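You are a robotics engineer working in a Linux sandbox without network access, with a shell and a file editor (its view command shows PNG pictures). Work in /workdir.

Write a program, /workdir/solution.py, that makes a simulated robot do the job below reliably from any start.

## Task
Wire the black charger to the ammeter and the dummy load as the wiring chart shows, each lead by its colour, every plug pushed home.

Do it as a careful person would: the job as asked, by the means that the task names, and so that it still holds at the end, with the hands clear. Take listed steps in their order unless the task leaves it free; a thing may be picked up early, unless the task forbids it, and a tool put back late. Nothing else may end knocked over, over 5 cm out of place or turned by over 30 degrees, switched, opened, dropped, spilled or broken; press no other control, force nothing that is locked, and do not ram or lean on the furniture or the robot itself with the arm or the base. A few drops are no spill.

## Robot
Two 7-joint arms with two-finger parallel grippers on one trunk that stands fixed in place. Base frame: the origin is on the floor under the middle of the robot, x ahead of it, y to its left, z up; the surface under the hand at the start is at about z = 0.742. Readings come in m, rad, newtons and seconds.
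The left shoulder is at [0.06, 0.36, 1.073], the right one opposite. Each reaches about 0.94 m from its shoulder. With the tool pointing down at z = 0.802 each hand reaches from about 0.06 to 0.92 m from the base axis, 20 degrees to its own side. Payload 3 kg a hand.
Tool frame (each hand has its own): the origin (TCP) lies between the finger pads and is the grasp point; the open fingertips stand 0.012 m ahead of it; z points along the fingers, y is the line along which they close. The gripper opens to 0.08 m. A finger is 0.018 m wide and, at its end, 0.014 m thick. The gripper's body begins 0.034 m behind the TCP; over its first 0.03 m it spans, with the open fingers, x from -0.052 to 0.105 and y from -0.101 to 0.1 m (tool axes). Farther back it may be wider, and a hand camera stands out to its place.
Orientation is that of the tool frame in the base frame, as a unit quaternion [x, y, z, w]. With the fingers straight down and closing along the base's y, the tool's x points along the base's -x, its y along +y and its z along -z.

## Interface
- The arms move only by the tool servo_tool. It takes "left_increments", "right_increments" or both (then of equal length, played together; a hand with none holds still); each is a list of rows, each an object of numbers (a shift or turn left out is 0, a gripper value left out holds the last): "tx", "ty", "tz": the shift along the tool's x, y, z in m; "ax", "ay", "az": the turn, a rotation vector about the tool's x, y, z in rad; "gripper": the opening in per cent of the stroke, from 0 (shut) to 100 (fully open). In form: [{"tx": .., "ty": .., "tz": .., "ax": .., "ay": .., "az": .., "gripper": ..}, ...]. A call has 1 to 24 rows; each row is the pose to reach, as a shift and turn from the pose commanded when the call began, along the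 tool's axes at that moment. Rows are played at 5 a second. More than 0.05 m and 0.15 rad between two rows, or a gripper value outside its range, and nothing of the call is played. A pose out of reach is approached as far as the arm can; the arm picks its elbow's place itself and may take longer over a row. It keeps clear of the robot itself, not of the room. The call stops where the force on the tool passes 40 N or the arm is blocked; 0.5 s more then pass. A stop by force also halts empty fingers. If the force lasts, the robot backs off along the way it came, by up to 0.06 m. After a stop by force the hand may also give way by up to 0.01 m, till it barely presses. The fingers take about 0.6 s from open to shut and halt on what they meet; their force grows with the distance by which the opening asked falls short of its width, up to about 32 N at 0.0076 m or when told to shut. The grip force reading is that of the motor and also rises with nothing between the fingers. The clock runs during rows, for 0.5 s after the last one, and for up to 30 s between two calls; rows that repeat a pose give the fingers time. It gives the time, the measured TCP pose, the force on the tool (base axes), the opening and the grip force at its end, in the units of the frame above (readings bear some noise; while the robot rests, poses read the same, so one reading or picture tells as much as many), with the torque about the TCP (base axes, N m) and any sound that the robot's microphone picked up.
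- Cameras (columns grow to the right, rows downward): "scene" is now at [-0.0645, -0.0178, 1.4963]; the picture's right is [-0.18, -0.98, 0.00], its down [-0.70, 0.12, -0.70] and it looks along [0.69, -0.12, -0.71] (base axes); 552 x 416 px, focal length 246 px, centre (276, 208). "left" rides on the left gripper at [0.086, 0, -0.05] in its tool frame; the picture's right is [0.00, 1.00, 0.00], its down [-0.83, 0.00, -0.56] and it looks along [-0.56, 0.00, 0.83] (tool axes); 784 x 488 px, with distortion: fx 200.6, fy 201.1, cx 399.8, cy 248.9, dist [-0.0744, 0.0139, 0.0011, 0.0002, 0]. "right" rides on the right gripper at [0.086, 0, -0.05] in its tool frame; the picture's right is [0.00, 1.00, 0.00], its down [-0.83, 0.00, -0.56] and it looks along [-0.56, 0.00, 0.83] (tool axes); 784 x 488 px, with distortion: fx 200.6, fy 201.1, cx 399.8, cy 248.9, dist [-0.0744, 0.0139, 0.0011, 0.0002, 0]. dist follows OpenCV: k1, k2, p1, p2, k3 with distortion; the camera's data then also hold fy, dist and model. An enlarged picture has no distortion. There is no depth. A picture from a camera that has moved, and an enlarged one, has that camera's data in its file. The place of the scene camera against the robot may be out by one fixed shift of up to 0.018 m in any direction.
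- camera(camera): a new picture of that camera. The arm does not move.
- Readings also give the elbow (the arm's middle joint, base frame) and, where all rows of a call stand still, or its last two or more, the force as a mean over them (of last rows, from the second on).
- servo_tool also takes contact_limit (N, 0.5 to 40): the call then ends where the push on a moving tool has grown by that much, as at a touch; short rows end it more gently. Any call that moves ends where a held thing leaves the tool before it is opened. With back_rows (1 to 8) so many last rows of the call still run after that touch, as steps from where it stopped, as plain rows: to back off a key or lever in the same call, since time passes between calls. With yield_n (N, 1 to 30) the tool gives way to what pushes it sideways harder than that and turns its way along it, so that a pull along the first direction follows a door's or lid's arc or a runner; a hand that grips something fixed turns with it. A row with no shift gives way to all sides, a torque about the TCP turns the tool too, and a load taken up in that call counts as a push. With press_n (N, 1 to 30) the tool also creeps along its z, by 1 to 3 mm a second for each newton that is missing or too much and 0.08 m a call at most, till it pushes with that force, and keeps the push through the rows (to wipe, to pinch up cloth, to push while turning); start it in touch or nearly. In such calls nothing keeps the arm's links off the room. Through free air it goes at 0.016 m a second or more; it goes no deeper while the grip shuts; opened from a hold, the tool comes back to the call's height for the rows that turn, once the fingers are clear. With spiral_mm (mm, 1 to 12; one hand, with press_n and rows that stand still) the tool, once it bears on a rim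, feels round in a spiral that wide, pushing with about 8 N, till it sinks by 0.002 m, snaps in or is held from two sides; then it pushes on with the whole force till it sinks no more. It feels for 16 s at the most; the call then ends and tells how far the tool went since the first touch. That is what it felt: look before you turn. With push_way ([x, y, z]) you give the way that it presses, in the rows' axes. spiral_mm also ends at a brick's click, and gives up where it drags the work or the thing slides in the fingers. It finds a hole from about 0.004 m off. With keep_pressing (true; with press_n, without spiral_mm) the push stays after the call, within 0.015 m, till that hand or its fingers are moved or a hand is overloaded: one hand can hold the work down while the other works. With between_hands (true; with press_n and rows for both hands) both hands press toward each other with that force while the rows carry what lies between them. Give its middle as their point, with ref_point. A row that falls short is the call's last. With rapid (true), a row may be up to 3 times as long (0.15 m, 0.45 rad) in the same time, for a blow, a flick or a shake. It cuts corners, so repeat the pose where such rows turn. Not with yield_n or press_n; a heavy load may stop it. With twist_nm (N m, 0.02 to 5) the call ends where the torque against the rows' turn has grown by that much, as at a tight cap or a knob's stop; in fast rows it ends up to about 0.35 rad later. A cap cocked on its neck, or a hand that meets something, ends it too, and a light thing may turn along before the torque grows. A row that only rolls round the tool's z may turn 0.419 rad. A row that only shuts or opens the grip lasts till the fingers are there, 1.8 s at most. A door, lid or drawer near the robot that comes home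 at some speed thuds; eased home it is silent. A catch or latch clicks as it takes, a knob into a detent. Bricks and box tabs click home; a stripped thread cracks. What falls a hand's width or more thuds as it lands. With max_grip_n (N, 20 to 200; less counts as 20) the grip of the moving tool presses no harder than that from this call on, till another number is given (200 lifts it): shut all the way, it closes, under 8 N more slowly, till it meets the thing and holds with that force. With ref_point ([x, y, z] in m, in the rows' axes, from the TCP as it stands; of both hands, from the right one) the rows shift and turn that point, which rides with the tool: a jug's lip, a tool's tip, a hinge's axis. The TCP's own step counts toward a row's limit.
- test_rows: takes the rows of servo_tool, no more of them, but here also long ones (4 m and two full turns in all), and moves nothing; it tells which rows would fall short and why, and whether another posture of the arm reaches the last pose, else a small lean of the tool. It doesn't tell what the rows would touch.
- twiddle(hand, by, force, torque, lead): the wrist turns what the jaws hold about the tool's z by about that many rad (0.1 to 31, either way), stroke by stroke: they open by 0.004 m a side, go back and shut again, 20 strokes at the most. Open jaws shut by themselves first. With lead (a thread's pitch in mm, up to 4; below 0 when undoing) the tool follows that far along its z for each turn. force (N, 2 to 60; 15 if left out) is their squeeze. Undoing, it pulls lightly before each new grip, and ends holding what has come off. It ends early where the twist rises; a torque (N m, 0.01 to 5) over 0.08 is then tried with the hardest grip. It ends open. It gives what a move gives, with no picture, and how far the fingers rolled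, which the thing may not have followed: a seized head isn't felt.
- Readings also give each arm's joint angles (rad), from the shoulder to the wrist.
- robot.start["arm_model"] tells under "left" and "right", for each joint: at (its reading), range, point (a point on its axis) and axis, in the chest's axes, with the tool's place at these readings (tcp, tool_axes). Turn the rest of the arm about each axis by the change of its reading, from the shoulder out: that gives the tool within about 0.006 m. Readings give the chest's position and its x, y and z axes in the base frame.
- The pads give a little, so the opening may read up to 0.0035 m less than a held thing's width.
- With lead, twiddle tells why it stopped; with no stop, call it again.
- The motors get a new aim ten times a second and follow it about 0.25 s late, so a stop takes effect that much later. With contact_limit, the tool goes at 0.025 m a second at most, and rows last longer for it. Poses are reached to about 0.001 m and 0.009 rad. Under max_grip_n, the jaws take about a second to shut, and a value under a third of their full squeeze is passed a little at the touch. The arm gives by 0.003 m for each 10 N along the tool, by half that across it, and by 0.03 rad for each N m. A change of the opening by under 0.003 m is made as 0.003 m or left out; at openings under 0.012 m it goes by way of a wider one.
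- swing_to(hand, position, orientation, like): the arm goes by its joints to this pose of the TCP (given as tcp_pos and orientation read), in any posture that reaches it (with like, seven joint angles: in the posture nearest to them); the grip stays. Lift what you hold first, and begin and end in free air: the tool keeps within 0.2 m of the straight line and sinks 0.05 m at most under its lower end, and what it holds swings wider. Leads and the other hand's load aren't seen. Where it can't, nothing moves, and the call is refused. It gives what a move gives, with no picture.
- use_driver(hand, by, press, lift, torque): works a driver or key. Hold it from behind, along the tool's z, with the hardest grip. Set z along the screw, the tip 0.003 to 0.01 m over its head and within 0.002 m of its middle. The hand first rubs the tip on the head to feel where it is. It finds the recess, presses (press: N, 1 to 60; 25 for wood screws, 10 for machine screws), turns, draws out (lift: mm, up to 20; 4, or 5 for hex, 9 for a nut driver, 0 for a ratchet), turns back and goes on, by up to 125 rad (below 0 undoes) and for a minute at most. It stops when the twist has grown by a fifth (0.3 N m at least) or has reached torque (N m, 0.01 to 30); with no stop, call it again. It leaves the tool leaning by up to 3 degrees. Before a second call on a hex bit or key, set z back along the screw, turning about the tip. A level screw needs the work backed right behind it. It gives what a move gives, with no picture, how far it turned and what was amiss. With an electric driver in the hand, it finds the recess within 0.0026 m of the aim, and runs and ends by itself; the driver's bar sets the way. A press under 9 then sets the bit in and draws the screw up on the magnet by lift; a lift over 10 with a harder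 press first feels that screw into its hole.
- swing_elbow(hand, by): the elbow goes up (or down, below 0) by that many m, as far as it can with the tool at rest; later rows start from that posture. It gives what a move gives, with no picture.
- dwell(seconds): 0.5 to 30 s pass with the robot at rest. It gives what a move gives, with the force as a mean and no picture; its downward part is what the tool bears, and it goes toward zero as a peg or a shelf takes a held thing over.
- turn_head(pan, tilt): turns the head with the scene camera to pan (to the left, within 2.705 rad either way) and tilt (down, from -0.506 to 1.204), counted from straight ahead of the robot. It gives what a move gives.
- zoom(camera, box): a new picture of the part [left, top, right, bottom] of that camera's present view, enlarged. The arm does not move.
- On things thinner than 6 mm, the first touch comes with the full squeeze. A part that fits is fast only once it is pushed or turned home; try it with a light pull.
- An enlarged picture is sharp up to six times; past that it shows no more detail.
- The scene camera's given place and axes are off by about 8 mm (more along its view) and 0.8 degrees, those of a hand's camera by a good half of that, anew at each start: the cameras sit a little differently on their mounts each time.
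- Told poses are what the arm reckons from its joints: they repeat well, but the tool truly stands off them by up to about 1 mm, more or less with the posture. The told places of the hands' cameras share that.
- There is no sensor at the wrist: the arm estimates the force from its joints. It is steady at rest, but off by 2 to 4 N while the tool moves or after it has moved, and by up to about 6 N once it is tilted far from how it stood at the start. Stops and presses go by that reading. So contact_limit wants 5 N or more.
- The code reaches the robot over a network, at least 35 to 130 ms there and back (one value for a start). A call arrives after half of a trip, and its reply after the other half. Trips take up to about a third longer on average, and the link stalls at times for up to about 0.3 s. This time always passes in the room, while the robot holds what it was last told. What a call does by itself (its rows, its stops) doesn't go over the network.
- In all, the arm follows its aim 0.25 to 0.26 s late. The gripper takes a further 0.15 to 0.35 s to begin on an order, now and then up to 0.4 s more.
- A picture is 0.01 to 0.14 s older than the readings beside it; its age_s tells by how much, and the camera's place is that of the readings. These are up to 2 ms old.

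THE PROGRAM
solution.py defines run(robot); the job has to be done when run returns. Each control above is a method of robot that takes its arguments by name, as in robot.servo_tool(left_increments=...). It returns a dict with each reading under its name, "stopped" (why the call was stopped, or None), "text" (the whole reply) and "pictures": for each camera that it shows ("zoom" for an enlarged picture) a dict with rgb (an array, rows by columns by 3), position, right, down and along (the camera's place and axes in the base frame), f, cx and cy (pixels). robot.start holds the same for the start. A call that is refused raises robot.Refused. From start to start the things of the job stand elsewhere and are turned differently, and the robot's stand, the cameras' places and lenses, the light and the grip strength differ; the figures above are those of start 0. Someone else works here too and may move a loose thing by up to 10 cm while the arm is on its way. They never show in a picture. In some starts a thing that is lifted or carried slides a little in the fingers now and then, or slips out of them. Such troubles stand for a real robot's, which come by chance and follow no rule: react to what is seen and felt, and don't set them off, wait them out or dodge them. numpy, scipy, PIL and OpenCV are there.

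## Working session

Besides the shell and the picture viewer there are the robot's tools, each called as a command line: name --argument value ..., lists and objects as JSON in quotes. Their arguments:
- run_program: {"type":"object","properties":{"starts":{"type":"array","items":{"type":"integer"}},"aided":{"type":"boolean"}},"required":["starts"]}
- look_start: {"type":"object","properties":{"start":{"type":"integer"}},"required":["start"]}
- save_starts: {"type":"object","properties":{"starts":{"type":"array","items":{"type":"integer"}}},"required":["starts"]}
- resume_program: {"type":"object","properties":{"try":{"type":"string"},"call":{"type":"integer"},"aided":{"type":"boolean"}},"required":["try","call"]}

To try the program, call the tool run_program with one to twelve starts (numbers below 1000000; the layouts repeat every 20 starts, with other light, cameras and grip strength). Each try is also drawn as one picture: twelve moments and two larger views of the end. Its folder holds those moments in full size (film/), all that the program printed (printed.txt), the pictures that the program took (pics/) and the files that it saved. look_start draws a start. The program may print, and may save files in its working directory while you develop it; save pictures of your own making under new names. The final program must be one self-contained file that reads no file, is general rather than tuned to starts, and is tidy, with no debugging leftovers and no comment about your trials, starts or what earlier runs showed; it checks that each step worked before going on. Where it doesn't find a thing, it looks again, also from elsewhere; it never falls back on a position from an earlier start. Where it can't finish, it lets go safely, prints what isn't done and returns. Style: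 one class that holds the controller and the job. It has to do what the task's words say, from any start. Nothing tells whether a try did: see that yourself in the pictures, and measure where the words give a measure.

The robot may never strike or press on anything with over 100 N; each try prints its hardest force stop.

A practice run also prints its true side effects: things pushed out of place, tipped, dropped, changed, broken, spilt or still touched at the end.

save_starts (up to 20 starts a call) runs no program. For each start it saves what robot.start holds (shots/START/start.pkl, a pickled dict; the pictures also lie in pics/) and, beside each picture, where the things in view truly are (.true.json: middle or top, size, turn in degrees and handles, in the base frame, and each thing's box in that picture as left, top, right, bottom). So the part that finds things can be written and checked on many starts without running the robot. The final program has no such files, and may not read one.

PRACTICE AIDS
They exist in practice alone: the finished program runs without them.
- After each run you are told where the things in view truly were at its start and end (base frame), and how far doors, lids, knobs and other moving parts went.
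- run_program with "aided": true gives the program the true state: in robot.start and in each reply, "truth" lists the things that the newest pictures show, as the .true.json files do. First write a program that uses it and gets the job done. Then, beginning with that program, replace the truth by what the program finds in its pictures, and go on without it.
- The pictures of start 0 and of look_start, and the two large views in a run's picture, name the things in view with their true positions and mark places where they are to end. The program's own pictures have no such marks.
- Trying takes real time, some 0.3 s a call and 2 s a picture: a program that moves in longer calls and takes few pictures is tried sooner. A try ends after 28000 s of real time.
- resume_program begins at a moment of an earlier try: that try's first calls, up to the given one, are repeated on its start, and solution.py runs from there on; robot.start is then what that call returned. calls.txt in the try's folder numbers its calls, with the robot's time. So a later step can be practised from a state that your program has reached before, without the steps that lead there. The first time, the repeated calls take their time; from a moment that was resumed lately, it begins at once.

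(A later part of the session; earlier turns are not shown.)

```bash
cd /workdir && cat dev/p_vision.py
```

```text
    # ------------------------------------------------------------------ pictures

    def view_of(self, hand, picture):
        """A hand camera's picture with the pose that the arm tells for it."""
        axes = np.stack([picture[k] for k in ("right", "down", "along")], 1)
        return Rec(hand=hand, rgb=np.asarray(picture["rgb"], np.float32),
                   told_at=np.array(picture["position"], float), told_axes=Rotation.from_matrix(axes).as_matrix(),
                   focal=np.array([picture["f"], picture.get("fy", picture["f"])]),
                   centre=np.array([picture["cx"], picture["cy"]]),
                   dist=np.array(picture.get("dist", np.zeros(5)), float), opening=self.opening(hand))

    def eye(self, view, mount=None):
        """Place and axes of the camera, corrected by the measured error of its mount."""
        mount = self.mount[view.hand] if mount is None else mount
        return (view.told_at + view.told_axes @ mount[:3],
                view.told_axes @ Rotation.from_rotvec(mount[3:]).as_matrix())

    def project(self, view, points, mount=None):
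        at, axes = self.eye(view, mount)
        q = (np.asarray(points, float) - at) @ axes
        depth = np.maximum(q[..., 2], 0.25 * np.hypot(q[..., 0], q[..., 1]) + 1e-6)
        x, y = q[..., 0] / depth, q[..., 1] / depth
        k1, k2, p1, p2, k3 = view.dist
        r2 = x * x + y * y
        gain = 1 + r2 * (k1 + r2 * (k2 + r2 * k3))
        u = x * gain + 2 * p1 * x * y + p2 * (r2 + 2 * x * x)
        v = y * gain + p1 * (r2 + 2 * y * y) + 2 * p2 * x * y
        return np.stack([u, v], -1) * view.focal + view.centre - 0.5

    def point_at_height(self, view, pixel, z):
        at, axes = self.eye(view)
        flat = (np.asarray(pixel, float) + 0.5 - view.centre) / view.focal
        x, y = cv2.undistortPointsIter(flat.reshape(1, 1, 2), np.eye(3), view.dist, None, None, (3, 50, 1e-9))[0, 0]
        ray = axes @ [x, y, 1.0]
        return at + ray * (z - at[2]) / min(ray[2], -1e-3)

    def tool_in(self, view):
        """The tool's pose at the moment of a picture."""
        axes = view.told_axes @ self.nominal_axes[view.hand].T
        return view.told_at - axes @ self.nominal_at[view.hand], axes

    def own_parts(self, view):
        """Mask of the pixels that the hand's own fingers and body cover."""
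        mask = np.zeros(view.rgb.shape[:2], np.uint8)
        at, axes = self.tool_in(view)
        half = view.opening / 2
        parts = [[(x, y, -0.034) for x in (-0.02, 0.02) for y in np.linspace(-0.1, 0.1, 9)]
                 + [(0.03, y, -0.09) for y in (-0.1, 0, 0.1)]]
        for side in (-1, 1):
            parts.append([(x, side * (half + y), z) for x in (-0.011, 0.011) for y in (-0.001, 0.016) for z in (0.013, -0.012)])
            parts.append([(x, side * (half + y), z) for x in (-0.012, 0.012)
                          for y, z in ((0.004, -0.01), (0.017, -0.005), (0.004, -0.036), (0.03, -0.036))])
        for part in parts:
            outline = cv2.convexHull(np.round(self.project(view, at + np.array(part) @ axes.T)).astype(np.int32))
            cv2.fillConvexPoly(mask, outline, 1)
        return mask

    def sample(self, view, points):
        """The colours in which a grid of points appears, and which of the points are in sight."""
        pixels = self.project(view, points).astype(np.float32)
        rgb = cv2.remap(view.rgb, pixels, None, cv2.INTER_LINEAR, borderMode=cv2.BORDER_REPLICATE)
        hidden = cv2.remap(self.own_parts(view), pixels, None, cv2.INTER_NEAREST, borderValue=1)
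        return rgb, hidden == 0

    def tint(self, view, rgb, colour):
        """How strongly each pixel has a lead's colour, from 0 to 1."""
        r, g, b = np.moveaxis(rgb * self.white[view.hand], -1, 0)
        total = r + g + b + 25
        if colour == "red":
            strength = (r - np.maximum(g, b) - 0.8 * np.abs(g - b)) / total / 0.32
        elif colour == "yellow":
            strength = (np.minimum(r, 1.15 * g) - b - 2 * np.maximum(r - 1.4 * g, 0) - 2 * np.maximum(g - r, 0)) / total / 0.32
        else:
            strength = (g - np.maximum(r, b)) / total / 0.2
        return np.clip(strength, 0, 1)

    def balance_white(self, view):
        """Takes the grey mat under the hand as neutral."""
        at, _ = self.eye(view)
        grid = np.stack(np.meshgrid(np.linspace(0.38, 0.58, 60), at[1] + np.linspace(-0.15, 0.15, 60), TABLE), -1)[:, :, 0]
        rgb, seen = self.sample(view, grid)
        mat = np.median(rgb[seen], axis=0)
        self.white[view.hand] = np.clip(mat.mean() / mat, 0.8, 1.25).astype(np.float32)

    # ------------------------------------------------------------------ devices

    @staticmethod
    def heading(yaw):
        return np.array([np.cos(yaw), np.sin(yaw), 0.0])

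    def socket(self, device, colour, place=None):
        """Middle of a socket's mouth; a device's place is x, y, z of its panel's middle and its yaw."""
        place = self.places[device] if place is None else place
        return place[:3] + DEVICES[device].sockets[colour] * self.heading(place[3] + np.pi / 2)

    def ring_blobs(self, view, colour):
        """Points at socket height where a patch of about a ring's size and colour shows."""
        mask = (self.tint(view, cv2.GaussianBlur(view.rgb, (0, 0), 0.6), colour) > 0.4) & (self.own_parts(view) == 0)
        _, _, stats, centres = cv2.connectedComponentsWithStats(mask.astype(np.uint8))
        points = []
        for (_, _, width, _, area), centre in zip(stats[1:], centres[1:]):
            point = self.point_at_height(view, centre, TABLE + SOCKET_HEIGHT)
            across = np.linalg.norm(self.point_at_height(view, centre + [width, 0], point[2]) - point)
            if area >= 4 and 0.008 < across < 0.026 and 0.4 < point[0] < 1.0 and abs(point[1]) < 0.65:
                points.append(point)
        return points

    def find_ring(self, view, near, yaw, reach):
        """The best concentric pattern on a panel near a point: its middle and how clean it is (0 to 1)."""
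        step = 0.0002 if reach < 0.006 else 0.0003
        side = self.heading(yaw + np.pi / 2)
        edge = int(0.0098 / step)
        ticks = np.arange(-int(reach / step) - edge, int(reach / step) + edge + 1) * step
        rgb, seen = self.sample(view, near + ticks[None, :, None] * side + ticks[:, None, None] * UP)
        rgb = np.sqrt(rgb)
        radius = np.hypot(*np.mgrid[-edge:edge + 1, -edge:edge + 1]) * step

        def sums(image, kernel):
            return cv2.filter2D(image, -1, kernel.astype(np.float32))[edge:-edge, edge:-edge]

        disc = radius < 0.0098
        mean_part = (sums(rgb, disc) ** 2).sum(-1) / disc.sum()
        spread = sums((rgb ** 2).sum(-1), disc) - mean_part
        bounds = (0, 0.0021, 0.0031, RING_RADIUS, 0.0098)
        zones = [(radius >= a) & (radius < b) for a, b in zip(bounds, bounds[1:])]
        explained = sum((sums(rgb, zone) ** 2).sum(-1) / zone.sum() for zone in zones) - mean_part
        score = explained / (spread + 0.01 * disc.sum())
        score[sums((~seen).astype(np.float32), radius < RING_RADIUS) > 0.5] = 0
        row, col = np.unravel_index(score.argmax(), score.shape)
        if min(row, col) == 0 or max(row, col) == len(score) - 1:
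            return near, 0.0

        def peak(a, b, c):
            return 0.5 * (a - c) / min(a - 2 * b + c, -1e-9)

        middle = (len(score) - 1) / 2
        across = col - middle + peak(*score[row, col - 1:col + 2])
        up = row - middle + peak(*score[row - 1:row + 2, col])
        return near + step * (across * side + up * UP), float(score[row, col])

    def spot_device(self, view, device):
        """A device's place from the pattern of its coloured rings, or None."""
        sockets = DEVICES[device].sockets
        first, second = [c for c in sockets if c != "black"]
        best, best_score = None, 0.4
        for a in self.ring_blobs(view, first):
            for b in self.ring_blobs(view, second):
                yaw = np.arctan2(b[0] - a[0], a[1] - b[1])
                if abs(np.linalg.norm(a - b) - (sockets[first] - sockets[second])) > 0.007 or abs(yaw) > rad(45):
                    continue
                middle = (a + b) / 2 - (sockets[first] + sockets[second]) / 2 * self.heading(yaw + np.pi / 2)
                place = np.append(middle, yaw)
                score = min(self.find_ring(view, self.socket(device, c, place), yaw, 0.005)[1] for c in (first, second))
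                if score > best_score:
                    best, best_score = place, score
        return best

    # ------------------------------------------------------------------ plugs

    @staticmethod
    def plug_solids():
        """Corner points of a plug's body, tail and pin, with x along the pin."""
        def section(x, half, flat):
            return [(x, s * a, t * b) for s in (-1, 1) for t in (-1, 1) for a, b in ((half, flat), (flat, half))]

        body = (section(0, 0.0052, 0.0034) + section(-0.0014, PLUG_HALF, 0.0043)
                + section(0.0014 - BODY, PLUG_HALF, 0.0043) + section(-BODY, 0.0052, 0.0034))
        tail = section(-BODY, 0.004, 0.0017) + section(-BODY - TAIL, 0.0024, 0.001)
        pin = section(0, 0.002, 0.0008) + section(PIN, 0.002, 0.0008)
        return np.array(body), np.array(tail), np.array(pin)

    def outline_distance(self, view, solid, pixels):
        """How many pixels outside the outline of a convex solid each pixel lies (negative inside)."""
        corners = self.project(view, solid)
        hull = corners[cv2.convexHull(corners.astype(np.float32), returnPoints=False)[:, 0]]
        edges = np.roll(hull, -1, 0) - hull
        normals = np.stack([edges[:, 1], -edges[:, 0]], 1) / (np.linalg.norm(edges, axis=1, keepdims=True) + 1e-9)
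        return (pixels @ normals.T - (hull * normals).sum(1)).max(1)

    def fit_plug(self, view, colour, pose_of, start, spread):
        """Fits the plug's outline to a picture. pose_of maps the unknowns to the shoulder's place and the
        plug's axes; spread is how far each may stray. Gives the unknowns and the share that doesn't match."""
        solids = self.plug_solids()
        start, spread = np.array(start, float), np.array(spread, float)
        free = self.own_parts(view) == 0
        x, misfit = start, 1.0
        for blur in (0.0015, 0.0005):
            at, axes = pose_of(x)
            scale = view.focal[0] / max((at - self.eye(view)[0]) @ self.eye(view)[1][:, 2], 0.02)
            corners = self.project(view, at + np.vstack(solids) @ axes.T)
            low = np.maximum(corners.min(0) - 0.01 * scale, 0).astype(int)
            high = np.minimum(corners.max(0) + 0.01 * scale, np.array(free.shape[::-1]) - 1).astype(int)
            if (high - low).min() < 6:
                return start, 1.0
            patch = view.rgb[low[1]:high[1], low[0]:high[0]]
            soft = max(blur * scale, 0.6)
            shown = cv2.GaussianBlur(self.likeness(view, patch, colour), (0, 0), max(soft - 0.5, 0.3))
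            stride = max(1, int(0.0004 * scale))
            pixels = np.stack(np.meshgrid(np.arange(low[0], high[0], stride), np.arange(low[1], high[1], stride)), -1).reshape(-1, 2)
            body, tail, pin = (self.outline_distance(view, at + s @ axes.T, pixels) / scale for s in solids)
            cable = self.outline_distance(view, at + (solids[1] * [1, 1.5, 1.5] - [TAIL + 0.002, 0, 0]) @ axes.T, pixels) / scale
            near = np.minimum(body, tail)
            keep = (near < 0.0015 + 3 * blur) & ((np.minimum(pin, cable) > 0) | (near < 0)) & free[pixels[:, 1], pixels[:, 0]]
            pixels = pixels[keep]
            if (near[keep] < 0).sum() < 0.4 * (near < 0).sum() or len(pixels) < 20:
                return start, 1.0
            shown = shown[pixels[:, 1] - low[1], pixels[:, 0] - low[0]]

            def cover(x):
                at, axes = pose_of(x)
                outside = np.minimum(*(self.outline_distance(view, at + s @ axes.T, pixels) for s in solids[:2]))
                return 0.5 - 0.5 * np.tanh(outside / soft * 0.8)

            def residual(z):
                return np.append((cover(start + z * spread) - shown) * 30 / np.sqrt(len(shown)), 0.3 * z)

            x = start + spread * least_squares(residual, (x - start) / spread + 1e-3, jac=self.slope(residual), max_nfev=15).x
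            misfit = np.abs(cover(x) - shown).sum() / (cover(x).sum() + 1e-6)
        return x, float(misfit)

    @staticmethod
    def slope(function, step=0.01):
        """Jacobian of a function by forward differences of a fixed size."""
        def jacobian(z):
            here = function(z)
            return np.stack([(function(z + step * e) - here) / step for e in np.eye(len(z))], 1)
        return jacobian

    def likeness(self, view, rgb, colour, ground=None):
        """Like tint, but black too, which is judged against the brightness of the ground around it."""
        if colour != "black":
            return np.clip((self.tint(view, rgb, colour) - 0.15) / 0.7, 0, 1)
        light = (rgb * self.white[view.hand]).max(-1)
        ground = np.percentile(light, 65) if ground is None else ground
        return np.clip((0.62 - light / (ground + 1)) / 0.24, 0, 1).astype(np.float32)

    @staticmethod
    def plug_axes(yaw, pitch=0.0):
        return Rotation.from_euler("ZY", [yaw, -pitch]).as_matrix()

    def lying(self, x):
        """Pose of a plug on the bench from its shoulder's x and y and its yaw."""
        return np.array([x[0], x[1], TABLE + PLUG_HALF]), self.plug_axes(x[2])

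    def top_view(self, view, middle, half):
        """The bench seen from straight above, a millimetre to a cell: the first cell's place, the colours,
        the brightness of the ground, and which cells are free bench in sight."""
        xs, ys = (middle[k] + np.arange(-half[k], half[k], 0.001) for k in (0, 1))
        grid = np.stack(np.meshgrid(xs, ys, TABLE + 0.005, indexing="ij"), -1)[:, :, 0]
        rgb, seen = self.sample(view, grid)
        for device in self.places:
            seen &= self.case_distance(device, grid) > 0.003
        light = cv2.GaussianBlur((rgb * self.white[view.hand]).max(-1), (0, 0), 1.5)
        ground = cv2.morphologyEx(light, cv2.MORPH_CLOSE, cv2.getStructuringElement(cv2.MORPH_ELLIPSE, (29, 29)))
        return grid[0, 0], rgb, ground, seen

    def cable_map(self, view, middle, half):
        """A function that tells for points of the bench how far cables or other things cover them (0 to 1)."""
        corner, rgb, ground, seen = self.top_view(view, middle, half)
        covered = np.max([self.likeness(view, rgb, colour, ground) for colour in CHART], 0)
        covered = np.where(seen & (ground > 0.35 * np.median(ground[seen])), np.minimum(2 * covered, 1), 0.5)

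        def clutter(points):
            cells = np.clip(np.round((points - corner)[..., :2] * 1000).astype(int), 0, np.array(covered.shape) - 1)
            return covered[cells[..., 0], cells[..., 1]]

        return clutter

    def has_cable(self, view, plug):
        """How clearly a thin line of the plug's colour leaves its tail, from 0 to 1."""
        tail = plug.at - (BODY + TAIL) * self.heading(plug.yaw) - 0.002 * UP
        angles, lengths = np.meshgrid(plug.yaw + np.pi + rad(np.arange(-72, 73, 3)), np.linspace(0.008, 0.026, 10))
        rgb, seen = self.sample(view, tail + lengths[..., None] * np.stack([np.cos(angles), np.sin(angles), 0 * angles], -1))
        rgb = rgb * self.white[view.hand]
        difference = rgb - np.median(rgb, axis=1, keepdims=True)
        way = np.array({"red": (0.6, -0.6, -0.5), "yellow": (0.5, 0.3, -0.9), "green": (-0.9, 0.7, -0.2), "black": (-0.4, -0.4, -0.4)}[plug.colour])
        strength = np.clip(difference @ way / (0.15 * np.median(rgb) + 3), 0, 1) * seen
        return float(cv2.dilate(strength, np.ones((1, 5))).mean(0).max())

    def find_plugs(self, view, colours, middle, half):
        """The plugs that lie on the bench within a rectangle, best first."""
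        corner, rgb, ground, seen = self.top_view(view, middle, half)
        found = []
        for colour in colours:
            shown = self.likeness(view, rgb, colour, ground) * seen
            core = cv2.blur(shown, (9, 9))
            peaks = (core > 0.7) & (core >= cv2.dilate(core, np.ones((9, 9))))
            count, _, _, centres = cv2.connectedComponentsWithStats(cv2.dilate(peaks.astype(np.uint8), np.ones((3, 3))))
            guesses = sorted((self.match_plug(shown, col, row) for col, row in centres[1:count]), reverse=True)
            tried = []
            for score, row, col, yaw in guesses[:20]:
                centre = corner + np.array([row, col, 0]) * 0.001
                if score < 0.45 or any(np.linalg.norm(centre - other) < 0.011 for other in tried):
                    continue
                tried.append(centre)
                fits = [self.fit_plug(view, colour, self.lying, [*(centre + BODY / 2 * self.heading(a))[:2], a], [0.005, 0.005, 0.3])
                        for a in (yaw, yaw + np.pi)]
                plugs = [Rec(colour=colour, at=self.lying(x)[0], yaw=self.wrap(x[2]), misfit=misfit) for x, misfit in fits]
                for plug in plugs:
                    plug.doubt = plug.misfit + 0.3 * (1 - self.has_cable(view, plug))
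                found.append(min(plugs, key=lambda p: p.doubt))
        return sorted((plug for plug in found if plug.doubt < 0.45), key=lambda p: p.doubt)

    @staticmethod
    def match_plug(shown, col, row):
        """Best place and yaw of a plug's body near a cell of a top view in millimetres, with its score."""
        along, across = np.meshgrid(np.arange(-34, 35), np.arange(-19, 20), indexing="ij")
        a, b = along[10:-10, 4:-4], np.abs(across[10:-10, 4:-4])
        inside = (np.abs(a) <= 13) & (b <= 5)
        outside = ((b >= 11) & (np.abs(a) <= 18)) | ((np.abs(a) >= 20) & (b >= 5) & (b <= 8))
        kernel = (inside / inside.sum() - outside / outside.sum()).astype(np.float32)
        best = (-1.0, row, col, 0.0)
        for yaw in rad(np.arange(0, 180, 7.5)):
            c, s = np.cos(yaw), np.sin(yaw)
            turned = cv2.remap(shown, (col + s * along + c * across).astype(np.float32),
                               (row + c * along - s * across).astype(np.float32), cv2.INTER_LINEAR)
            _, score, _, (j, i) = cv2.minMaxLoc(cv2.matchTemplate(turned, kernel, cv2.TM_CCORR))
            best = max(best, (score, row + c * (i - 10) - s * (j - 4), col + s * (i - 10) + c * (j - 4), yaw))
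        return best

    @staticmethod
    def wrap(angle):
        return (angle + np.pi) % (2 * np.pi) - np.pi

    @staticmethod
    def box_distance(points, middle, yaw, half):
        """Distance of points from an upright box (negative inside)."""
        c, s = np.cos(yaw), np.sin(yaw)
        over = np.abs((points - middle) @ np.array([[c, -s, 0], [s, c, 0], [0, 0, 1]])) - half
        return np.linalg.norm(np.maximum(over, 0), axis=-1) + np.minimum(over.max(-1), 0)

    def case_distance(self, device, points):
        width, depth, height = DEVICES[device].size
        place = self.places[device]
        middle = np.append(place[:2], TABLE) + depth / 2 * self.heading(place[3])
        return self.box_distance(points, middle, place[3], np.array([depth / 2, width / 2, height]))
```

```bash
cd /workdir && cat dev/p_job.py
```

```text
    # ------------------------------------------------------------------ survey

    def camera_pose(self, hand, at, yaw, tilt):
        """The tool's pose that puts the hand's camera at a point."""
        pose = np.array([*at, yaw, tilt, 0.0])
        return self.shifted(pose, -self.axes_of(pose) @ self.nominal_at[hand])

    def panel_line(self):
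        """The x of the fixed panels and the y of the middle of the three cases."""
        return self.places["ammeter"][0], (self.places["charger"][1] + self.places["load"][1]) / 2

    def find_devices(self):
        for hand, x, y in (("right", 0.36, 0.0), ("right", 0.46, -0.12), ("left", 0.36, 0.16), ("left", 0.48, 0.24), ("right", 0.28, 0.0)):
            self.travel(hand, self.camera_pose(hand, (x, y, TABLE + 0.30), 0, rad(15)), opening=0.08)
            self.balance_white(self.picture(hand))
            view = self.close_up(hand, [(x + 0.3, y + dy, TABLE + SOCKET_HEIGHT) for dy in (-0.33, 0.33)], 0.03)
            for device in DEVICES:
                place = None if device in self.places else self.spot_device(view, device)
                if place is not None:
                    self.places[device] = place
            if len(self.places) == len(DEVICES):
                return
        raise Setback("not found: " + ", ".join(d for d in DEVICES if d not in self.places))

    def sight_rings(self, view, devices, reach, skip=()):
        """Where the free sockets of some devices show in a picture."""
        sightings = []
        for device in devices:
            yaw = self.places[device][3]
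            for colour in DEVICES[device].sockets:
                near = self.socket(device, colour)
                ray = near - self.eye(view)[0]
                distance = np.linalg.norm(ray)
                if (device, colour) in self.seated or (device, colour) in skip or ray @ self.heading(yaw) < 0.45 * distance:
                    continue
                point, score = self.find_ring(view, near, yaw, reach)
                if score > 0.45:
                    sightings.append(Rec(view=view, device=device, colour=colour, point=point, pixel=self.project(view, point),
                                         metres=distance / view.focal[0], error=0.0002 + 0.3 * distance / view.focal[0]))
        return sightings

    def adjust(self, sightings):
        """Fits the devices' places and the errors of the camera mounts to all sightings of the rings."""
        before = np.concatenate([self.mount[hand] for hand in HANDS] + [self.places[device] for device in DEVICES])
        prior = np.append(np.zeros(12), before[12:])
        spread = np.array(([0.004] * 3 + [0.01] * 3) * 2 + [0.03, 0.03, 0.002, 0.2] * 3)

        def unpack(z):
            x = prior + z * spread
            return dict(zip(HANDS, x[:12].reshape(2, 6))), dict(zip(DEVICES, x[12:].reshape(3, 4)))

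        def residual(z):
            mounts, places = unpack(z)
            misses = [(self.project(s.view, self.socket(s.device, s.colour, places[s.device]), mounts[s.view.hand]) - s.pixel)
                      * s.metres / s.error for s in sightings]
            heights = [(place[2] - TABLE - SOCKET_HEIGHT) / 0.0007 for place in places.values()]
            return np.concatenate([*misses, heights, z])

        self.mount, self.places = unpack(least_squares(residual, (before - prior) / spread, loss="soft_l1", max_nfev=25).x)

    def calibrate(self):
        """Each hand looks at the sockets from several sides, which gives their places and its camera's error."""
        sightings = []
        for hand, devices in (("right", ("ammeter", "load")), ("left", ("ammeter", "charger"))):
            x = min(self.places[device][0] for device in devices)
            y = np.mean([self.places[device][1] for device in devices])
            own = 0
            for back, aside, height, yaw, tilt in ((0.25, 0, 0.28, 0, 0), (0.14, 0.1, 0.2, -50, 0), (0.21, 0, 0.09, 0, 25),
                                                   (0.19, -0.1, 0.13, 35, 20), (0.13, 0, 0.2, 0, -15)):
                pose = self.camera_pose(hand, (x - back, y + SIDE[hand] * aside, TABLE + height), SIDE[hand] * rad(yaw), rad(tilt))
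                while self.within_reach(hand, pose) is None or self.clearance(pose, 0.08) < 0.02:
                    pose = self.shifted(pose, [-0.02, SIDE[hand] * 0.015, 0.005])
                self.travel(hand, pose, opening=0.08)
                view = self.picture(hand)
                if not own:
                    self.balance_white(view)
                seen = self.sight_rings(view, DEVICES, 0.014 if own < 12 else 0.008)
                own += len(seen)
                sightings += seen
                self.adjust(sightings)
            if own < 10:
                raise Setback(f"the {hand} camera saw too few sockets")

    def update_charger(self, hand):
        """The charger stands loose, so its place is checked on its free sockets at every look round."""
        free = [c for c in DEVICES["charger"].sockets if ("charger", c) not in self.seated]
        if not free:
            return
        view = self.close_up(hand, self.places["charger"][:3], 0.13)
        seen = self.sight_rings(view, ["charger"], 0.005)
        if not seen:
            place = self.spot_device(view, "charger")
            if place is not None:
                self.places["charger"] = place

    def look_round(self, attempt=0):
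        """Looks over the bench from above and lists the plugs that are still to be wired."""
        hand = self.watcher
        x, y = self.panel_line()
        back, aside, height = ((0.25, 0, 0.33), (0.2, 0.17, 0.27), (0.2, -0.17, 0.27), (0.32, 0, 0.25), (0.14, 0, 0.25))[attempt % 5]
        pose = self.camera_pose(hand, (x - back, y + aside + SIDE[hand] * 0.04, TABLE + height), 0, 0)
        if self.within_reach(hand, pose) is None:
            hand = self.watcher = HANDS[1 - HANDS.index(hand)]
        self.travel(hand, pose, opening=0.08, step=0.048)
        view = self.picture(hand)
        self.update_charger(hand)
        middle, half = (x - 0.1, y), (0.26, 0.5)
        wanted = {colour: sum((device, colour) not in self.seated for device in CHART[colour]) for colour in CHART}
        found = self.find_plugs(view, [colour for colour in CHART if wanted[colour]], middle, half)
        self.loose = [plug for colour in CHART for plug in [p for p in found if p.colour == colour][:wanted[colour]]]
        self.clutter = self.cable_map(view, middle, half)

    # ------------------------------------------------------------------ planning

    def grip_pose(self, plug, tilt, reverse=False):
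        """The pose that grips a lying plug with the fingertips just off the bench."""
        height = 0.012 * np.cos(tilt) + 0.009 * abs(np.sin(tilt)) + 0.0008
        back = BODY / 2 + (GRIP_BACK - BODY / 2) * tilt / rad(28) * (-1 if reverse else 1)
        at = plug.at - back * self.heading(plug.yaw)
        return np.array([at[0], at[1], TABLE + height, plug.yaw + np.pi * reverse, tilt, 0.0])

    def hold_of(self, plug, pose):
        """How a plug lies in the hand: how far its shoulder is ahead of and above the tool's middle when
        the plug is level, and the tilt that the tool then has."""
        offset = plug.at - pose[:3]
        return np.array([offset @ self.heading(pose[3]), offset[2], pose[4]])

    def holding_pose(self, hold, at, yaw, roll=0.0):
        """The tool's pose that brings a held plug's shoulder level to a point."""
        offset = Rotation.from_euler("ZX", [yaw, roll]).apply([hold[0], 0, hold[1]])
        return np.array([*(at - offset), yaw, hold[2], roll])

    def seat_pose(self, hand, hold, device, colour, seated=None):
        """The pose at which a held plug is home, rolled as far as the neighbours require, or None."""
        others = (self.seated if seated is None else seated) - {(device, colour)}
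        best, best_score = None, -np.inf
        for roll in (0, 8, -8, 16, -16, 23, -23, 29, -29, 34, -34, 38, -38):
            pose = self.within_reach(hand, self.holding_pose(hold, self.socket(device, colour), self.places[device][3], rad(roll)))
            if pose is not None:
                room = self.clearance(pose, 0.021, seated=others)
                score = min(room, 0.005) - abs(roll) * 2e-5
                if room > 0.0005 and score > best_score:
                    best, best_score = pose, score
                if room > 0.005:
                    break
        return best

    def finger_clutter(self, plug):
        """The share of the fingers' landing places beside a plug that cables cover."""
        along, across = np.meshgrid(np.linspace(-0.028, -0.004, 13), np.r_[-0.027:-0.01:0.002, 0.011:0.028:0.002])
        points = plug.at + along[..., None] * self.heading(plug.yaw) + across[..., None] * self.heading(plug.yaw + np.pi / 2)
        return self.clutter(points).mean()

    def grip_fits(self, hand, plug, tilt, reverse=False, ignore=()):
        """The grip pose if the arm reaches it and the hand has room on its way down, else None."""
        pose = self.within_reach(hand, self.grip_pose(plug, tilt, reverse))
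        if pose is None or any(self.clearance(self.shifted(pose, UP * z), GRIP_OPEN, (plug, *ignore)) < 0.004 for z in (0, 0.02, 0.04)):
            return None
        return pose

    def direct_moves(self, plug, devices, ignore=()):
        """The ways to take a plug from where it lies straight to a socket."""
        for device in devices:
            for hand in HANDS:
                for tilt in (rad(27), rad(22), rad(31), rad(15)):
                    pose = self.grip_fits(hand, plug, tilt, ignore=ignore)
                    seat = None if pose is None else self.seat_pose(hand, self.hold_of(plug, pose), device, plug.colour)
                    if seat is not None:
                        strain = max(self.stretch(hand, p)[0] for p in (pose, seat))
                        cost = 10 * max(strain - 0.64, 0) + 0.3 * abs(pose[3] - seat[3]) + abs(seat[5]) + 3 * self.finger_clutter(plug)
                        yield Rec(act=self.wire, plug=plug, hand=hand, tilt=tilt, reverse=False, device=device, cost=cost, path=[pose, seat])
                        break

    def staging_moves(self, plug, devices):
        """The ways to lay a plug down elsewhere so that it can be wired from there."""
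        x, y = self.panel_line()
        anchors = [self.socket(*key) for key in self.seated if key[1] == plug.colour]
        grips = [(hand, rad(tilt), reverse, self.grip_fits(hand, plug, rad(tilt), reverse))
                 for hand in HANDS for reverse in (False, True) for tilt in (8, 25, -20)]
        grips = [grip for grip in grips if grip[3] is not None]
        spots = []
        for back in np.arange(0.08, 0.25, 0.02):
            for aside in np.arange(-0.3, 0.31, 0.03):
                for yaw in rad(np.array([-45, -22, 0, 22, 45])):
                    spot = Rec(colour=plug.colour, at=np.array([x - back, y + aside, TABLE + PLUG_HALF]), yaw=yaw)
                    if all(np.linalg.norm(spot.at - anchor) < LEAD_REACH for anchor in anchors):
                        ground = spot.at + np.mgrid[-0.05:0.025:0.004, -0.03:0.031:0.004, 0:1].reshape(3, -1).T @ self.plug_axes(yaw).T
                        spot.cost = (12 * self.clutter(ground).mean() + np.linalg.norm(spot.at - plug.at)
                                     + 0.15 * abs(self.wrap(yaw - plug.yaw)) + 0.1 * abs(yaw) + 0.05 * self.random.random())
                        spots.append(spot)
        count = 0
        for spot in sorted(spots, key=lambda s: s.cost) if grips else []:
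            for hand, tilt, reverse, pose in grips:
                down = self.grip_fits(hand, spot, tilt, reverse, ignore=(plug,))
                if down is not None and abs(down[3] - pose[3]) < rad(200):
                    if any(self.stretch(m.hand, m.path[0])[0] < 0.675 for m in self.direct_moves(spot, devices, ignore=(plug,))):
                        count += 1
                        yield Rec(act=self.relay, plug=plug, hand=hand, tilt=tilt, reverse=reverse, spot=spot, path=[pose, down],
                                  cost=spot.cost + 3 * self.finger_clutter(plug))
                    break
            if count >= 4:
                return

    def next_move(self, colour):
        plugs = [plug for plug in self.loose if plug.colour == colour]
        devices = [device for device in CHART[colour] if (device, colour) not in self.seated]
        for kind in (self.direct_moves, self.staging_moves, self.raking_moves):
            for move in sorted((move for plug in plugs for move in kind(plug, devices)), key=lambda m: m.cost):
                path = [p for pose in move.path for p in (self.shifted(pose, UP * HOVER), pose, self.shifted(pose, UP * HOVER))]
                if self.arm_follows(move.hand, path[:-1]):
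                    return move
        return None

    def lead_order(self):
        """Begun leads first, then those that others would block, then from the panels toward the robot."""
        hold = np.array([GRIP_BACK, -0.009, rad(27)])
        everything = {(device, colour) for colour in CHART for device in CHART[colour]}

        def rank(colour):
            free = [device for device in CHART[colour] if (device, colour) not in self.seated]
            blocked = any(all(self.seat_pose(hand, hold, device, colour, everything) is None for hand in HANDS) for device in free)
            return len(free), not blocked, -np.mean([p.at[0] for p in self.loose if p.colour == colour])

        return sorted({plug.colour for plug in self.loose}, key=rank)

    # ------------------------------------------------------------------ handling

    def pick(self, move):
        """Looks at the plug once more from close by, grips it and tells how it lies in the hand."""
        hand, plug = move.hand, move.plug
        self.watcher = hand
        for _ in range(3):
            hover = self.shifted(self.within_reach(hand, self.grip_pose(plug, move.tilt, move.reverse)), UP * HOVER)
            self.travel(hand, hover, opening=GRIP_OPEN)
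            view = self.close_up(hand, plug.at - 0.012 * self.heading(plug.yaw), 0.045)
            near = [p for p in self.find_plugs(view, [plug.colour], plug.at - 0.015 * self.heading(plug.yaw), (0.05, 0.05))
                    if np.linalg.norm(p.at - plug.at) < 0.035 and p.misfit < 0.3]
            if not near:
                raise Setback(f"the {plug.colour} plug isn't where it was seen")
            seen = min(near, key=lambda p: np.linalg.norm(p.at - plug.at))
            agrees = np.linalg.norm(seen.at - plug.at) < 0.012 and abs(self.wrap(seen.yaw - plug.yaw)) < 0.25
            plug.at, plug.yaw = seen.at, seen.yaw
            pose = self.grip_fits(hand, plug, move.tilt, move.reverse)
            if pose is None:
                raise Setback(f"there is no room to grip the {plug.colour} plug")
            if agrees:
                break
        above = self.shifted(pose, UP * 0.018)
        self.move(hand, self.shifted(pose, UP * 0.05), above, step=0.025)
        self.settle(hand, above)
        if self.move(hand, pose, step=0.004, touch=7) and self.here(hand)[2] > pose[2] + 0.0035:
            raise Setback(f"something is in the way of the fingers at the {plug.colour} plug")
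        self.grip(hand, 0)
        if not self.holds_plug(hand):
            raise Setback(f"the fingers shut to {self.opening(hand)} m, which isn't a plug")
        self.loose = [other for other in self.loose if other is not plug]
        return self.hold_of(plug, self.here(hand))

    def holds_plug(self, hand):
        return 0.0105 < self.opening(hand) < 0.0138

    def carry(self, hand, goal):
        now = self.here(hand)
        path = self.route(hand, now, goal, 0.013)
        self.move(hand, self.raised(now, min(now[2] + 0.02, path[0][2])), *path, step=0.022)
        if not self.holds_plug(hand):
            raise Setback("the plug slipped out of the fingers")

    def let_go(self, hand):
        """Opens the fingers and draws them off along their own line, then upward."""
        self.grip(hand, 0.022)
        clear = self.shifted(self.here(hand), -0.035 * self.tool(hand)[1][:, 2])
        self.move(hand, clear, self.shifted(clear, [-0.01, 0, 0.04]), step=0.018)

    def lay_down(self, hand, pose):
        self.carry(hand, self.shifted(pose, UP * 0.015))
        self.move(hand, pose, step=0.004, touch=6)
        self.let_go(hand)

    def relay(self, move):
        self.pick(move)
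        self.lay_down(move.hand, move.path[1])

    def wire(self, move):
        hand, device, colour = move.hand, move.device, move.plug.colour
        hold = self.pick(move)
        seat = self.seat_pose(hand, hold, device, colour)
        if seat is None:
            raise Setback("no room at the socket")
        ahead = self.heading(seat[3])
        self.carry(hand, self.shifted(seat, -0.045 * ahead + 0.02 * UP))
        hold = self.measure_hold(hand, colour, hold)
        seat = self.seat_pose(hand, hold, device, colour)
        if seat is None:
            raise Setback("no room at the socket")
        before = self.shifted(seat, -(PIN + 0.004) * ahead)
        self.move(hand, self.shifted(before, -0.01 * ahead), before, step=0.015)
        self.settle(hand, before)
        snapped = self.press(hand, ahead, PUSH, 1, spiral_mm=4)
        short = (seat - self.here(hand))[:3] @ ahead
        if not snapped and short < PIN - 0.005:
            snapped = self.press(hand, ahead, 30, 2)
            short = (seat - self.here(hand))[:3] @ ahead
        self.log_insert(hand, seat, snapped, short)
        self.press(hand, ahead, 2, 1.6)
        if not snapped and short > 0.002:
            self.move(hand, self.shifted(self.here(hand), -0.035 * ahead), step=0.005)
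            raise Setback(f"the {colour} plug didn't go into the {device}")
        self.let_go(hand)
        self.seated.add((device, colour))

    def raking_moves(self, plug, devices):
        """The ways to draw a plug away from the cases with the shut fingertips."""
        yaw = 0.0
        ahead = self.heading(yaw)
        middle = plug.at - RAKE_BACK * self.heading(plug.yaw)
        for hand in HANDS:
            for beyond in np.arange(0.02, -0.006, -0.002):
                for tilt in rad(np.array([12, 20, 27, 33])):
                    height = 0.012 * np.cos(tilt) + 0.009 * np.sin(tilt) + 0.0015
                    heel = 0.012 * np.sin(tilt) - 0.009 * np.cos(tilt)
                    start = self.within_reach(hand, np.array([*(middle + (beyond - heel) * ahead)[:2], TABLE + height, yaw, tilt, 0]))
                    if start is not None and all(self.clearance(self.shifted(start, UP * z), 0, (plug,)) > 0.0015 for z in (0, 0.02)):
                        room = min(self.case_distance(device, middle) for device in self.places)
                        end = self.shifted(start, -(beyond + max(0.115 - room, 0.03)) * ahead)
                        yield Rec(act=self.rake, plug=plug, hand=hand, path=[start, end], beyond=beyond,
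                                  cost=self.stretch(hand, start)[0] - 10 * room)
                        break
                else:
                    continue
                break

    def rake(self, move):
        hand, (start, end) = move.hand, move.path
        self.watcher = hand
        self.travel(hand, self.shifted(start, UP * 0.03), opening=0)
        self.settle(hand, self.shifted(start, UP * 0.02))
        landed = self.move(hand, start, step=0.004, touch=6)
        poses = self.between([self.here(hand), self.raised(end, self.here(hand)[2])], 0.006, 0.1)
        if landed:
            self.servo(hand, self.rows(hand, poses[:24]), press_n=5, push_way=(self.tool(hand)[1].T @ -UP).tolist())
        else:
            self.move(hand, end, step=0.006, touch=12)
        now = self.shifted(self.here(hand), 0.006 * self.heading(start[3]))
        self.move(hand, self.shifted(now, 0.003 * UP), self.shifted(now, 0.05 * UP), step=0.02)

    def recover(self):
        """Puts down whatever a hand still holds and lifts both hands clear."""
        for hand in HANDS:
            now = self.here(hand)
            if now[2] > TABLE + 0.16:
                continue
            if 0.002 < self.opening(hand) < 0.02 and now[2] > TABLE + 0.025:
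                goal = now * [1, 1, 1, 1, 1, 0]
                goal[0] = min(goal[0], self.panel_line()[0] - 0.12)
                self.move(hand, goal, step=0.02)
                self.move(hand, self.raised(goal, TABLE + 0.016), step=0.004, touch=6)
            self.let_go(hand)

    def run(self):
        self.find_devices()
        self.calibrate()
        self.watcher = "left"
        looks = 0
        for _ in range(40):
            if len(self.seated) == 8:
                break
            try:
                self.look_round(looks)
                move = next(filter(None, map(self.next_move, self.lead_order())), None)
                looks = 0 if move else looks + 1
                if move:
                    move.act(move)
                elif looks > 5:
                    break
            except Setback as setback:
                print("Trying again:", setback)
                self.recover()
        for hand in HANDS:
            self.park(hand)
```

```bash
cd /workdir && cat dev/tail_dev.py dev/tail_final.py dev/t_dev.py dev/sheet.py tr.py 2>/dev/null; ls dev runs/*
```

```text
import pickle, time, traceback
np.set_printoptions(precision=4, suppress=True, linewidth=220)
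AIDED_HOLD = True
class Dev(Wiring):
    nv = 0; truth = []
    def log(self, *a): print('[%6.1f]' % self.reading['time_s'], *a, flush=True)
    def keep(self, tag, view, **extra):
        Dev.nv += 1
        d = dict(view.__dict__); d['rgb'] = cv2.imencode('.png', view.rgb.astype(np.uint8)[..., ::-1])[1].tobytes()
        pickle.dump(dict(view=d, mount=dict(self.mount), white=dict(self.white), places=dict(self.places), seated=set(self.seated), truth=self.truth,
                         nominal=(self.nominal_at, self.nominal_axes), reading={k: v for k, v in self.reading.items() if k.startswith(('left', 'right'))}, **extra), open('v%03d_%s.pkl' % (Dev.nv, tag), 'wb'))
    def picture(self, hand):
        v = super().picture(hand); self.keep(self.tag, v); return v
    def close_up(self, hand, points, margin):
        v = super().close_up(hand, points, margin); self.keep(self.tag + 'Z', v, points=points); return v
    def __init__(self, robot):
        outer = self
        class R:
            Refused = robot.Refused; start = robot.start
            def __getattr__(s, n):
                def f(**k):
                    r = getattr(robot, n)(**k)
                    if n in ('camera', 'zoom'): outer.truth = r.get('truth', [])
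                    if n == 'test_rows' and 'fall short' in r['text']: outer.log('   test:', r['text'][:150])
                    if n == 'servo_tool':
                        ex = [x for x in r['text'].split('\n') if not x.startswith(('left', 'right', 'chest', 'head', 'time'))]
                        if ex: outer.log('   *', ' | '.join(x.split('; the commanded')[0][:110] for x in ex))
                    return r
                return f
        self.tag = 'x'
        super().__init__(R())
    def true_plugs(self, colour): return [t for t in self.truth if t['name'] == colour + ' banana plug']
    def err(self, p):
        T = self.true_plugs(p.colour); c = p.at - 0.0125 * self.heading(p.yaw)
        return min(((c - t['centre']) for t in T), key=np.linalg.norm)[:2] * 1000 if T else np.zeros(2)
    def find_devices(self):
        self.tag = 'dev'; super().find_devices(); self.log('devices', self.places)
    def calibrate(self):
        self.tag = 'cal'; super().calibrate(); self.log('calibrated', self.places, self.mount)
        S = self.S; r = np.array([(self.project(s.view, self.socket(s.device, s.colour)) - s.pixel) * s.metres * 1000 for s in S])
        self.log('  n', len(S), 'rms mm', np.sqrt((r ** 2).mean(0)), 'max', np.abs(r).max())
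    def adjust(self, S): self.S = S; super().adjust(S)
    def look_round(self, attempt=0):
        self.tag = 'ov'; super().look_round(attempt)
        self.log('look', attempt, ' '.join('%s(%.3f,%.3f,%d|%.2f e%.0f)' % (p.colour[0], *p.at[:2], np.degrees(p.yaw), p.doubt, np.linalg.norm(self.err(p))) for p in self.loose),
                 [(t['centre'], t['yaw']) for t in self.truth if t['name'] == 'tested charger'])
    def next_move(self, colour):
        t = time.time(); m = super().next_move(colour)
        if m: self.log('MOVE', m.act.__name__, colour, m.hand, getattr(m, 'device', ''), 'cost %.2f' % m.cost, [np.r_[p[:3], np.degrees(p[3:])].round(3).tolist() for p in m.path], '%.1fs' % (time.time() - t))
        else: self.log('no move for', colour)
        return m
    def pick(self, move):
        self.tag = 'pick'; h = super().pick(move)
        self.log('  picked', 'err', self.err(move.plug).round(1), 'hold', h * [1000, 1000, 57.3], 'w', self.opening(move.hand), 'grip', self.reading[move.hand + '_grasp_force'])
        return h
    def true_hold(self, hand, colour):
        pose = self.here(hand); T = self.true_plugs(colour)
        if not T: return None
        t = min(T, key=lambda t: np.linalg.norm(t['centre'] - pose[:3])); pitch = rad(t['tilt'] - 90)
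        F = Rotation.from_euler('ZX', [pose[3], pose[5]]).as_matrix(); c = F.T @ (t['centre'] - pose[:3]); pitch /= np.cos(pose[5])
        sh = c + 0.0125 * np.array([np.cos(pitch), 0, np.sin(pitch)])
        return np.array([sh[0] * np.cos(pitch) + sh[2] * np.sin(pitch), -sh[0] * np.sin(pitch) + sh[2] * np.cos(pitch), pose[4] - pitch]), c[1]
    def measure_hold(self, hand, colour, hold):
        self.tag = 'hold'
        v = self.close_up(hand, self.here(hand)[:3], 0.02)
        th = self.true_hold(hand, colour)
        self.log('  hold was', hold * [1000, 1000, 57.3], 'true', th and (th[0] * [1000, 1000, 57.3]).round(1), th and round(th[1] * 1000, 1), 'w', self.opening(hand))
        return th[0] if th and abs(th[0][2] - hold[2]) > rad(2.5) else hold
    def log_insert(self, hand, seat, snapped, short):
        F = Rotation.from_euler('Z', seat[3]).as_matrix()
        self.log('  INSERT snapped', snapped, 'off', (F.T @ (self.here(hand) - seat)[:3] * 1000).round(1), 'F', (F.T @ self.force(hand)).round(1))
    def rake(self, move):
        self.log('  rake beyond', move.beyond); super().rake(move)

def run(robot):
    try: Dev(robot).run()
    except Exception: traceback.print_exc(); print(traceback.format_exc())
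    print('\n' * 3000 + 'end')


def run(robot):
    Wiring(robot).run()
import sys,pickle,time,glob
sys.path.insert(0,'/workdir/dev'); from cam import load
exec(open('/workdir/solution.py').read())
class Fake:
    Refused=Exception
    def __init__(s,n): s.start=pickle.load(open(f'/workdir/shots/{n%20}/start.pkl','rb'))
if __name__=='__main__':
  for s in (1,8,13,17):
    j=Wiring(Fake(s)); d=f'/workdir/runs/007_start{s}/pics/'
    v=j.view_of('right',load(d+'003_right')); j.balance_white(v); z=j.view_of('right',load(d+'004_zoom'))
    for k in DEVICES:
        p=j.spot_device(z,k); print(k,p,end=' ')
        if p is not None: j.places[k]=p
    print()
    for n in ('007_right','008_zoom'):
        w=j.view_of('right',load(d+n)); print(n,[(q.device[0]+q.colour[0],(q.point*1000).round(1)[1:].tolist()) for q in j.sight_rings(w,j.places,0.012)])
    t=time.time(); print([(p.colour[0],p.at[:2].round(3).tolist(),round(np.degrees(p.yaw)),round(p.misfit,2),round(p.doubt,2)) for p in j.find_plugs(v,list(CHART),(0.58,0.05),(0.26,0.5))],time.time()-t)
import sys,cv2,numpy as np
out=sys.argv[1]; cols=int(sys.argv[2]); W=int(sys.argv[3])
ims=[]
for f in sys.argv[4:]:
    im=cv2.imread(f); s=W/im.shape[1]
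    im=cv2.resize(im,None,fx=s,fy=s,interpolation=cv2.INTER_AREA if s<1 else cv2.INTER_CUBIC)
    cv2.putText(im,f.split('/')[-1][:-4],(3,14),0,0.5,(255,0,255),1); ims.append(im)
H=max(i.shape[0] for i in ims); rows=(len(ims)+cols-1)//cols
S=np.zeros((rows*H,cols*W,3),np.uint8)
for k,i in enumerate(ims): S[k//cols*H:k//cols*H+i.shape[0],k%cols*W:k%cols*W+i.shape[1]]=i[:,:W]
cv2.imwrite(out,S)
import json,sys
for s in map(int,sys.argv[1:]):
    seen={}
    for c in ['scene','left','right']:
        for t in json.load(open(f'shots/{s}/pics/000_{c}.true.json'))['things']:
            seen[(t['name'],tuple(t.get('centre',t.get('top',[]))))]=t
    print('---',s)
    for k,t in sorted(seen.items()):
        t=dict(t);t.pop('box',None)
        print(t)
dev:
base.py
build.sh
cam.py
p_head.py
p_job.py
p_motion.py
p_vision.py
sheet.py
t_dev.py
t_vis.py
tail_dev.py
tail_final.py

runs/002_start1:
pics

runs/003_start1:
a.pkl
a1.pkl
b.pkl
b1.pkl
b2.pkl
c.pkl
c1.pkl
c2.pkl
calls.txt
d.pkl
d1.pkl
d2.pkl
e.pkl
e1.pkl
e2.pkl
film
film.png
pics
printed.txt
solution.py
z0.pkl
z1.pkl

runs/004_start1:
calls.txt
film
film.png
pics
printed.txt
solution.py

runs/005_start1:
calls.txt
film
film.png
pics
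printed.txt
solution.py

runs/006_start1:
calls.txt
film
film.png
pics
printed.txt
solution.py

runs/007_start1:
calls.txt
film
film.png
ov.pkl
pics
printed.txt
solution.py

runs/007_start13:
calls.txt
film
film.png
ov.pkl
pics
printed.txt
solution.py

runs/007_start17:
calls.txt
film
film.png
ov.pkl
pics
printed.txt
solution.py

runs/007_start8:
calls.txt
film
film.png
ov.pkl
pics
printed.txt
solution.py
```

```bash
cd /workdir && ls runs/007_start1/pics && python3 dev/sheet.py pics/ov.png 2 784 runs/007_start{1,8,13,17}/pics/003_right.png
```

```text
000_left.json
000_left.png
000_right.json
000_right.png
000_scene.json
000_scene.png
003_right.json
003_right.png
004_zoom.json
004_zoom.png
007_right.json
007_right.png
008_zoom.json
008_zoom.png
```

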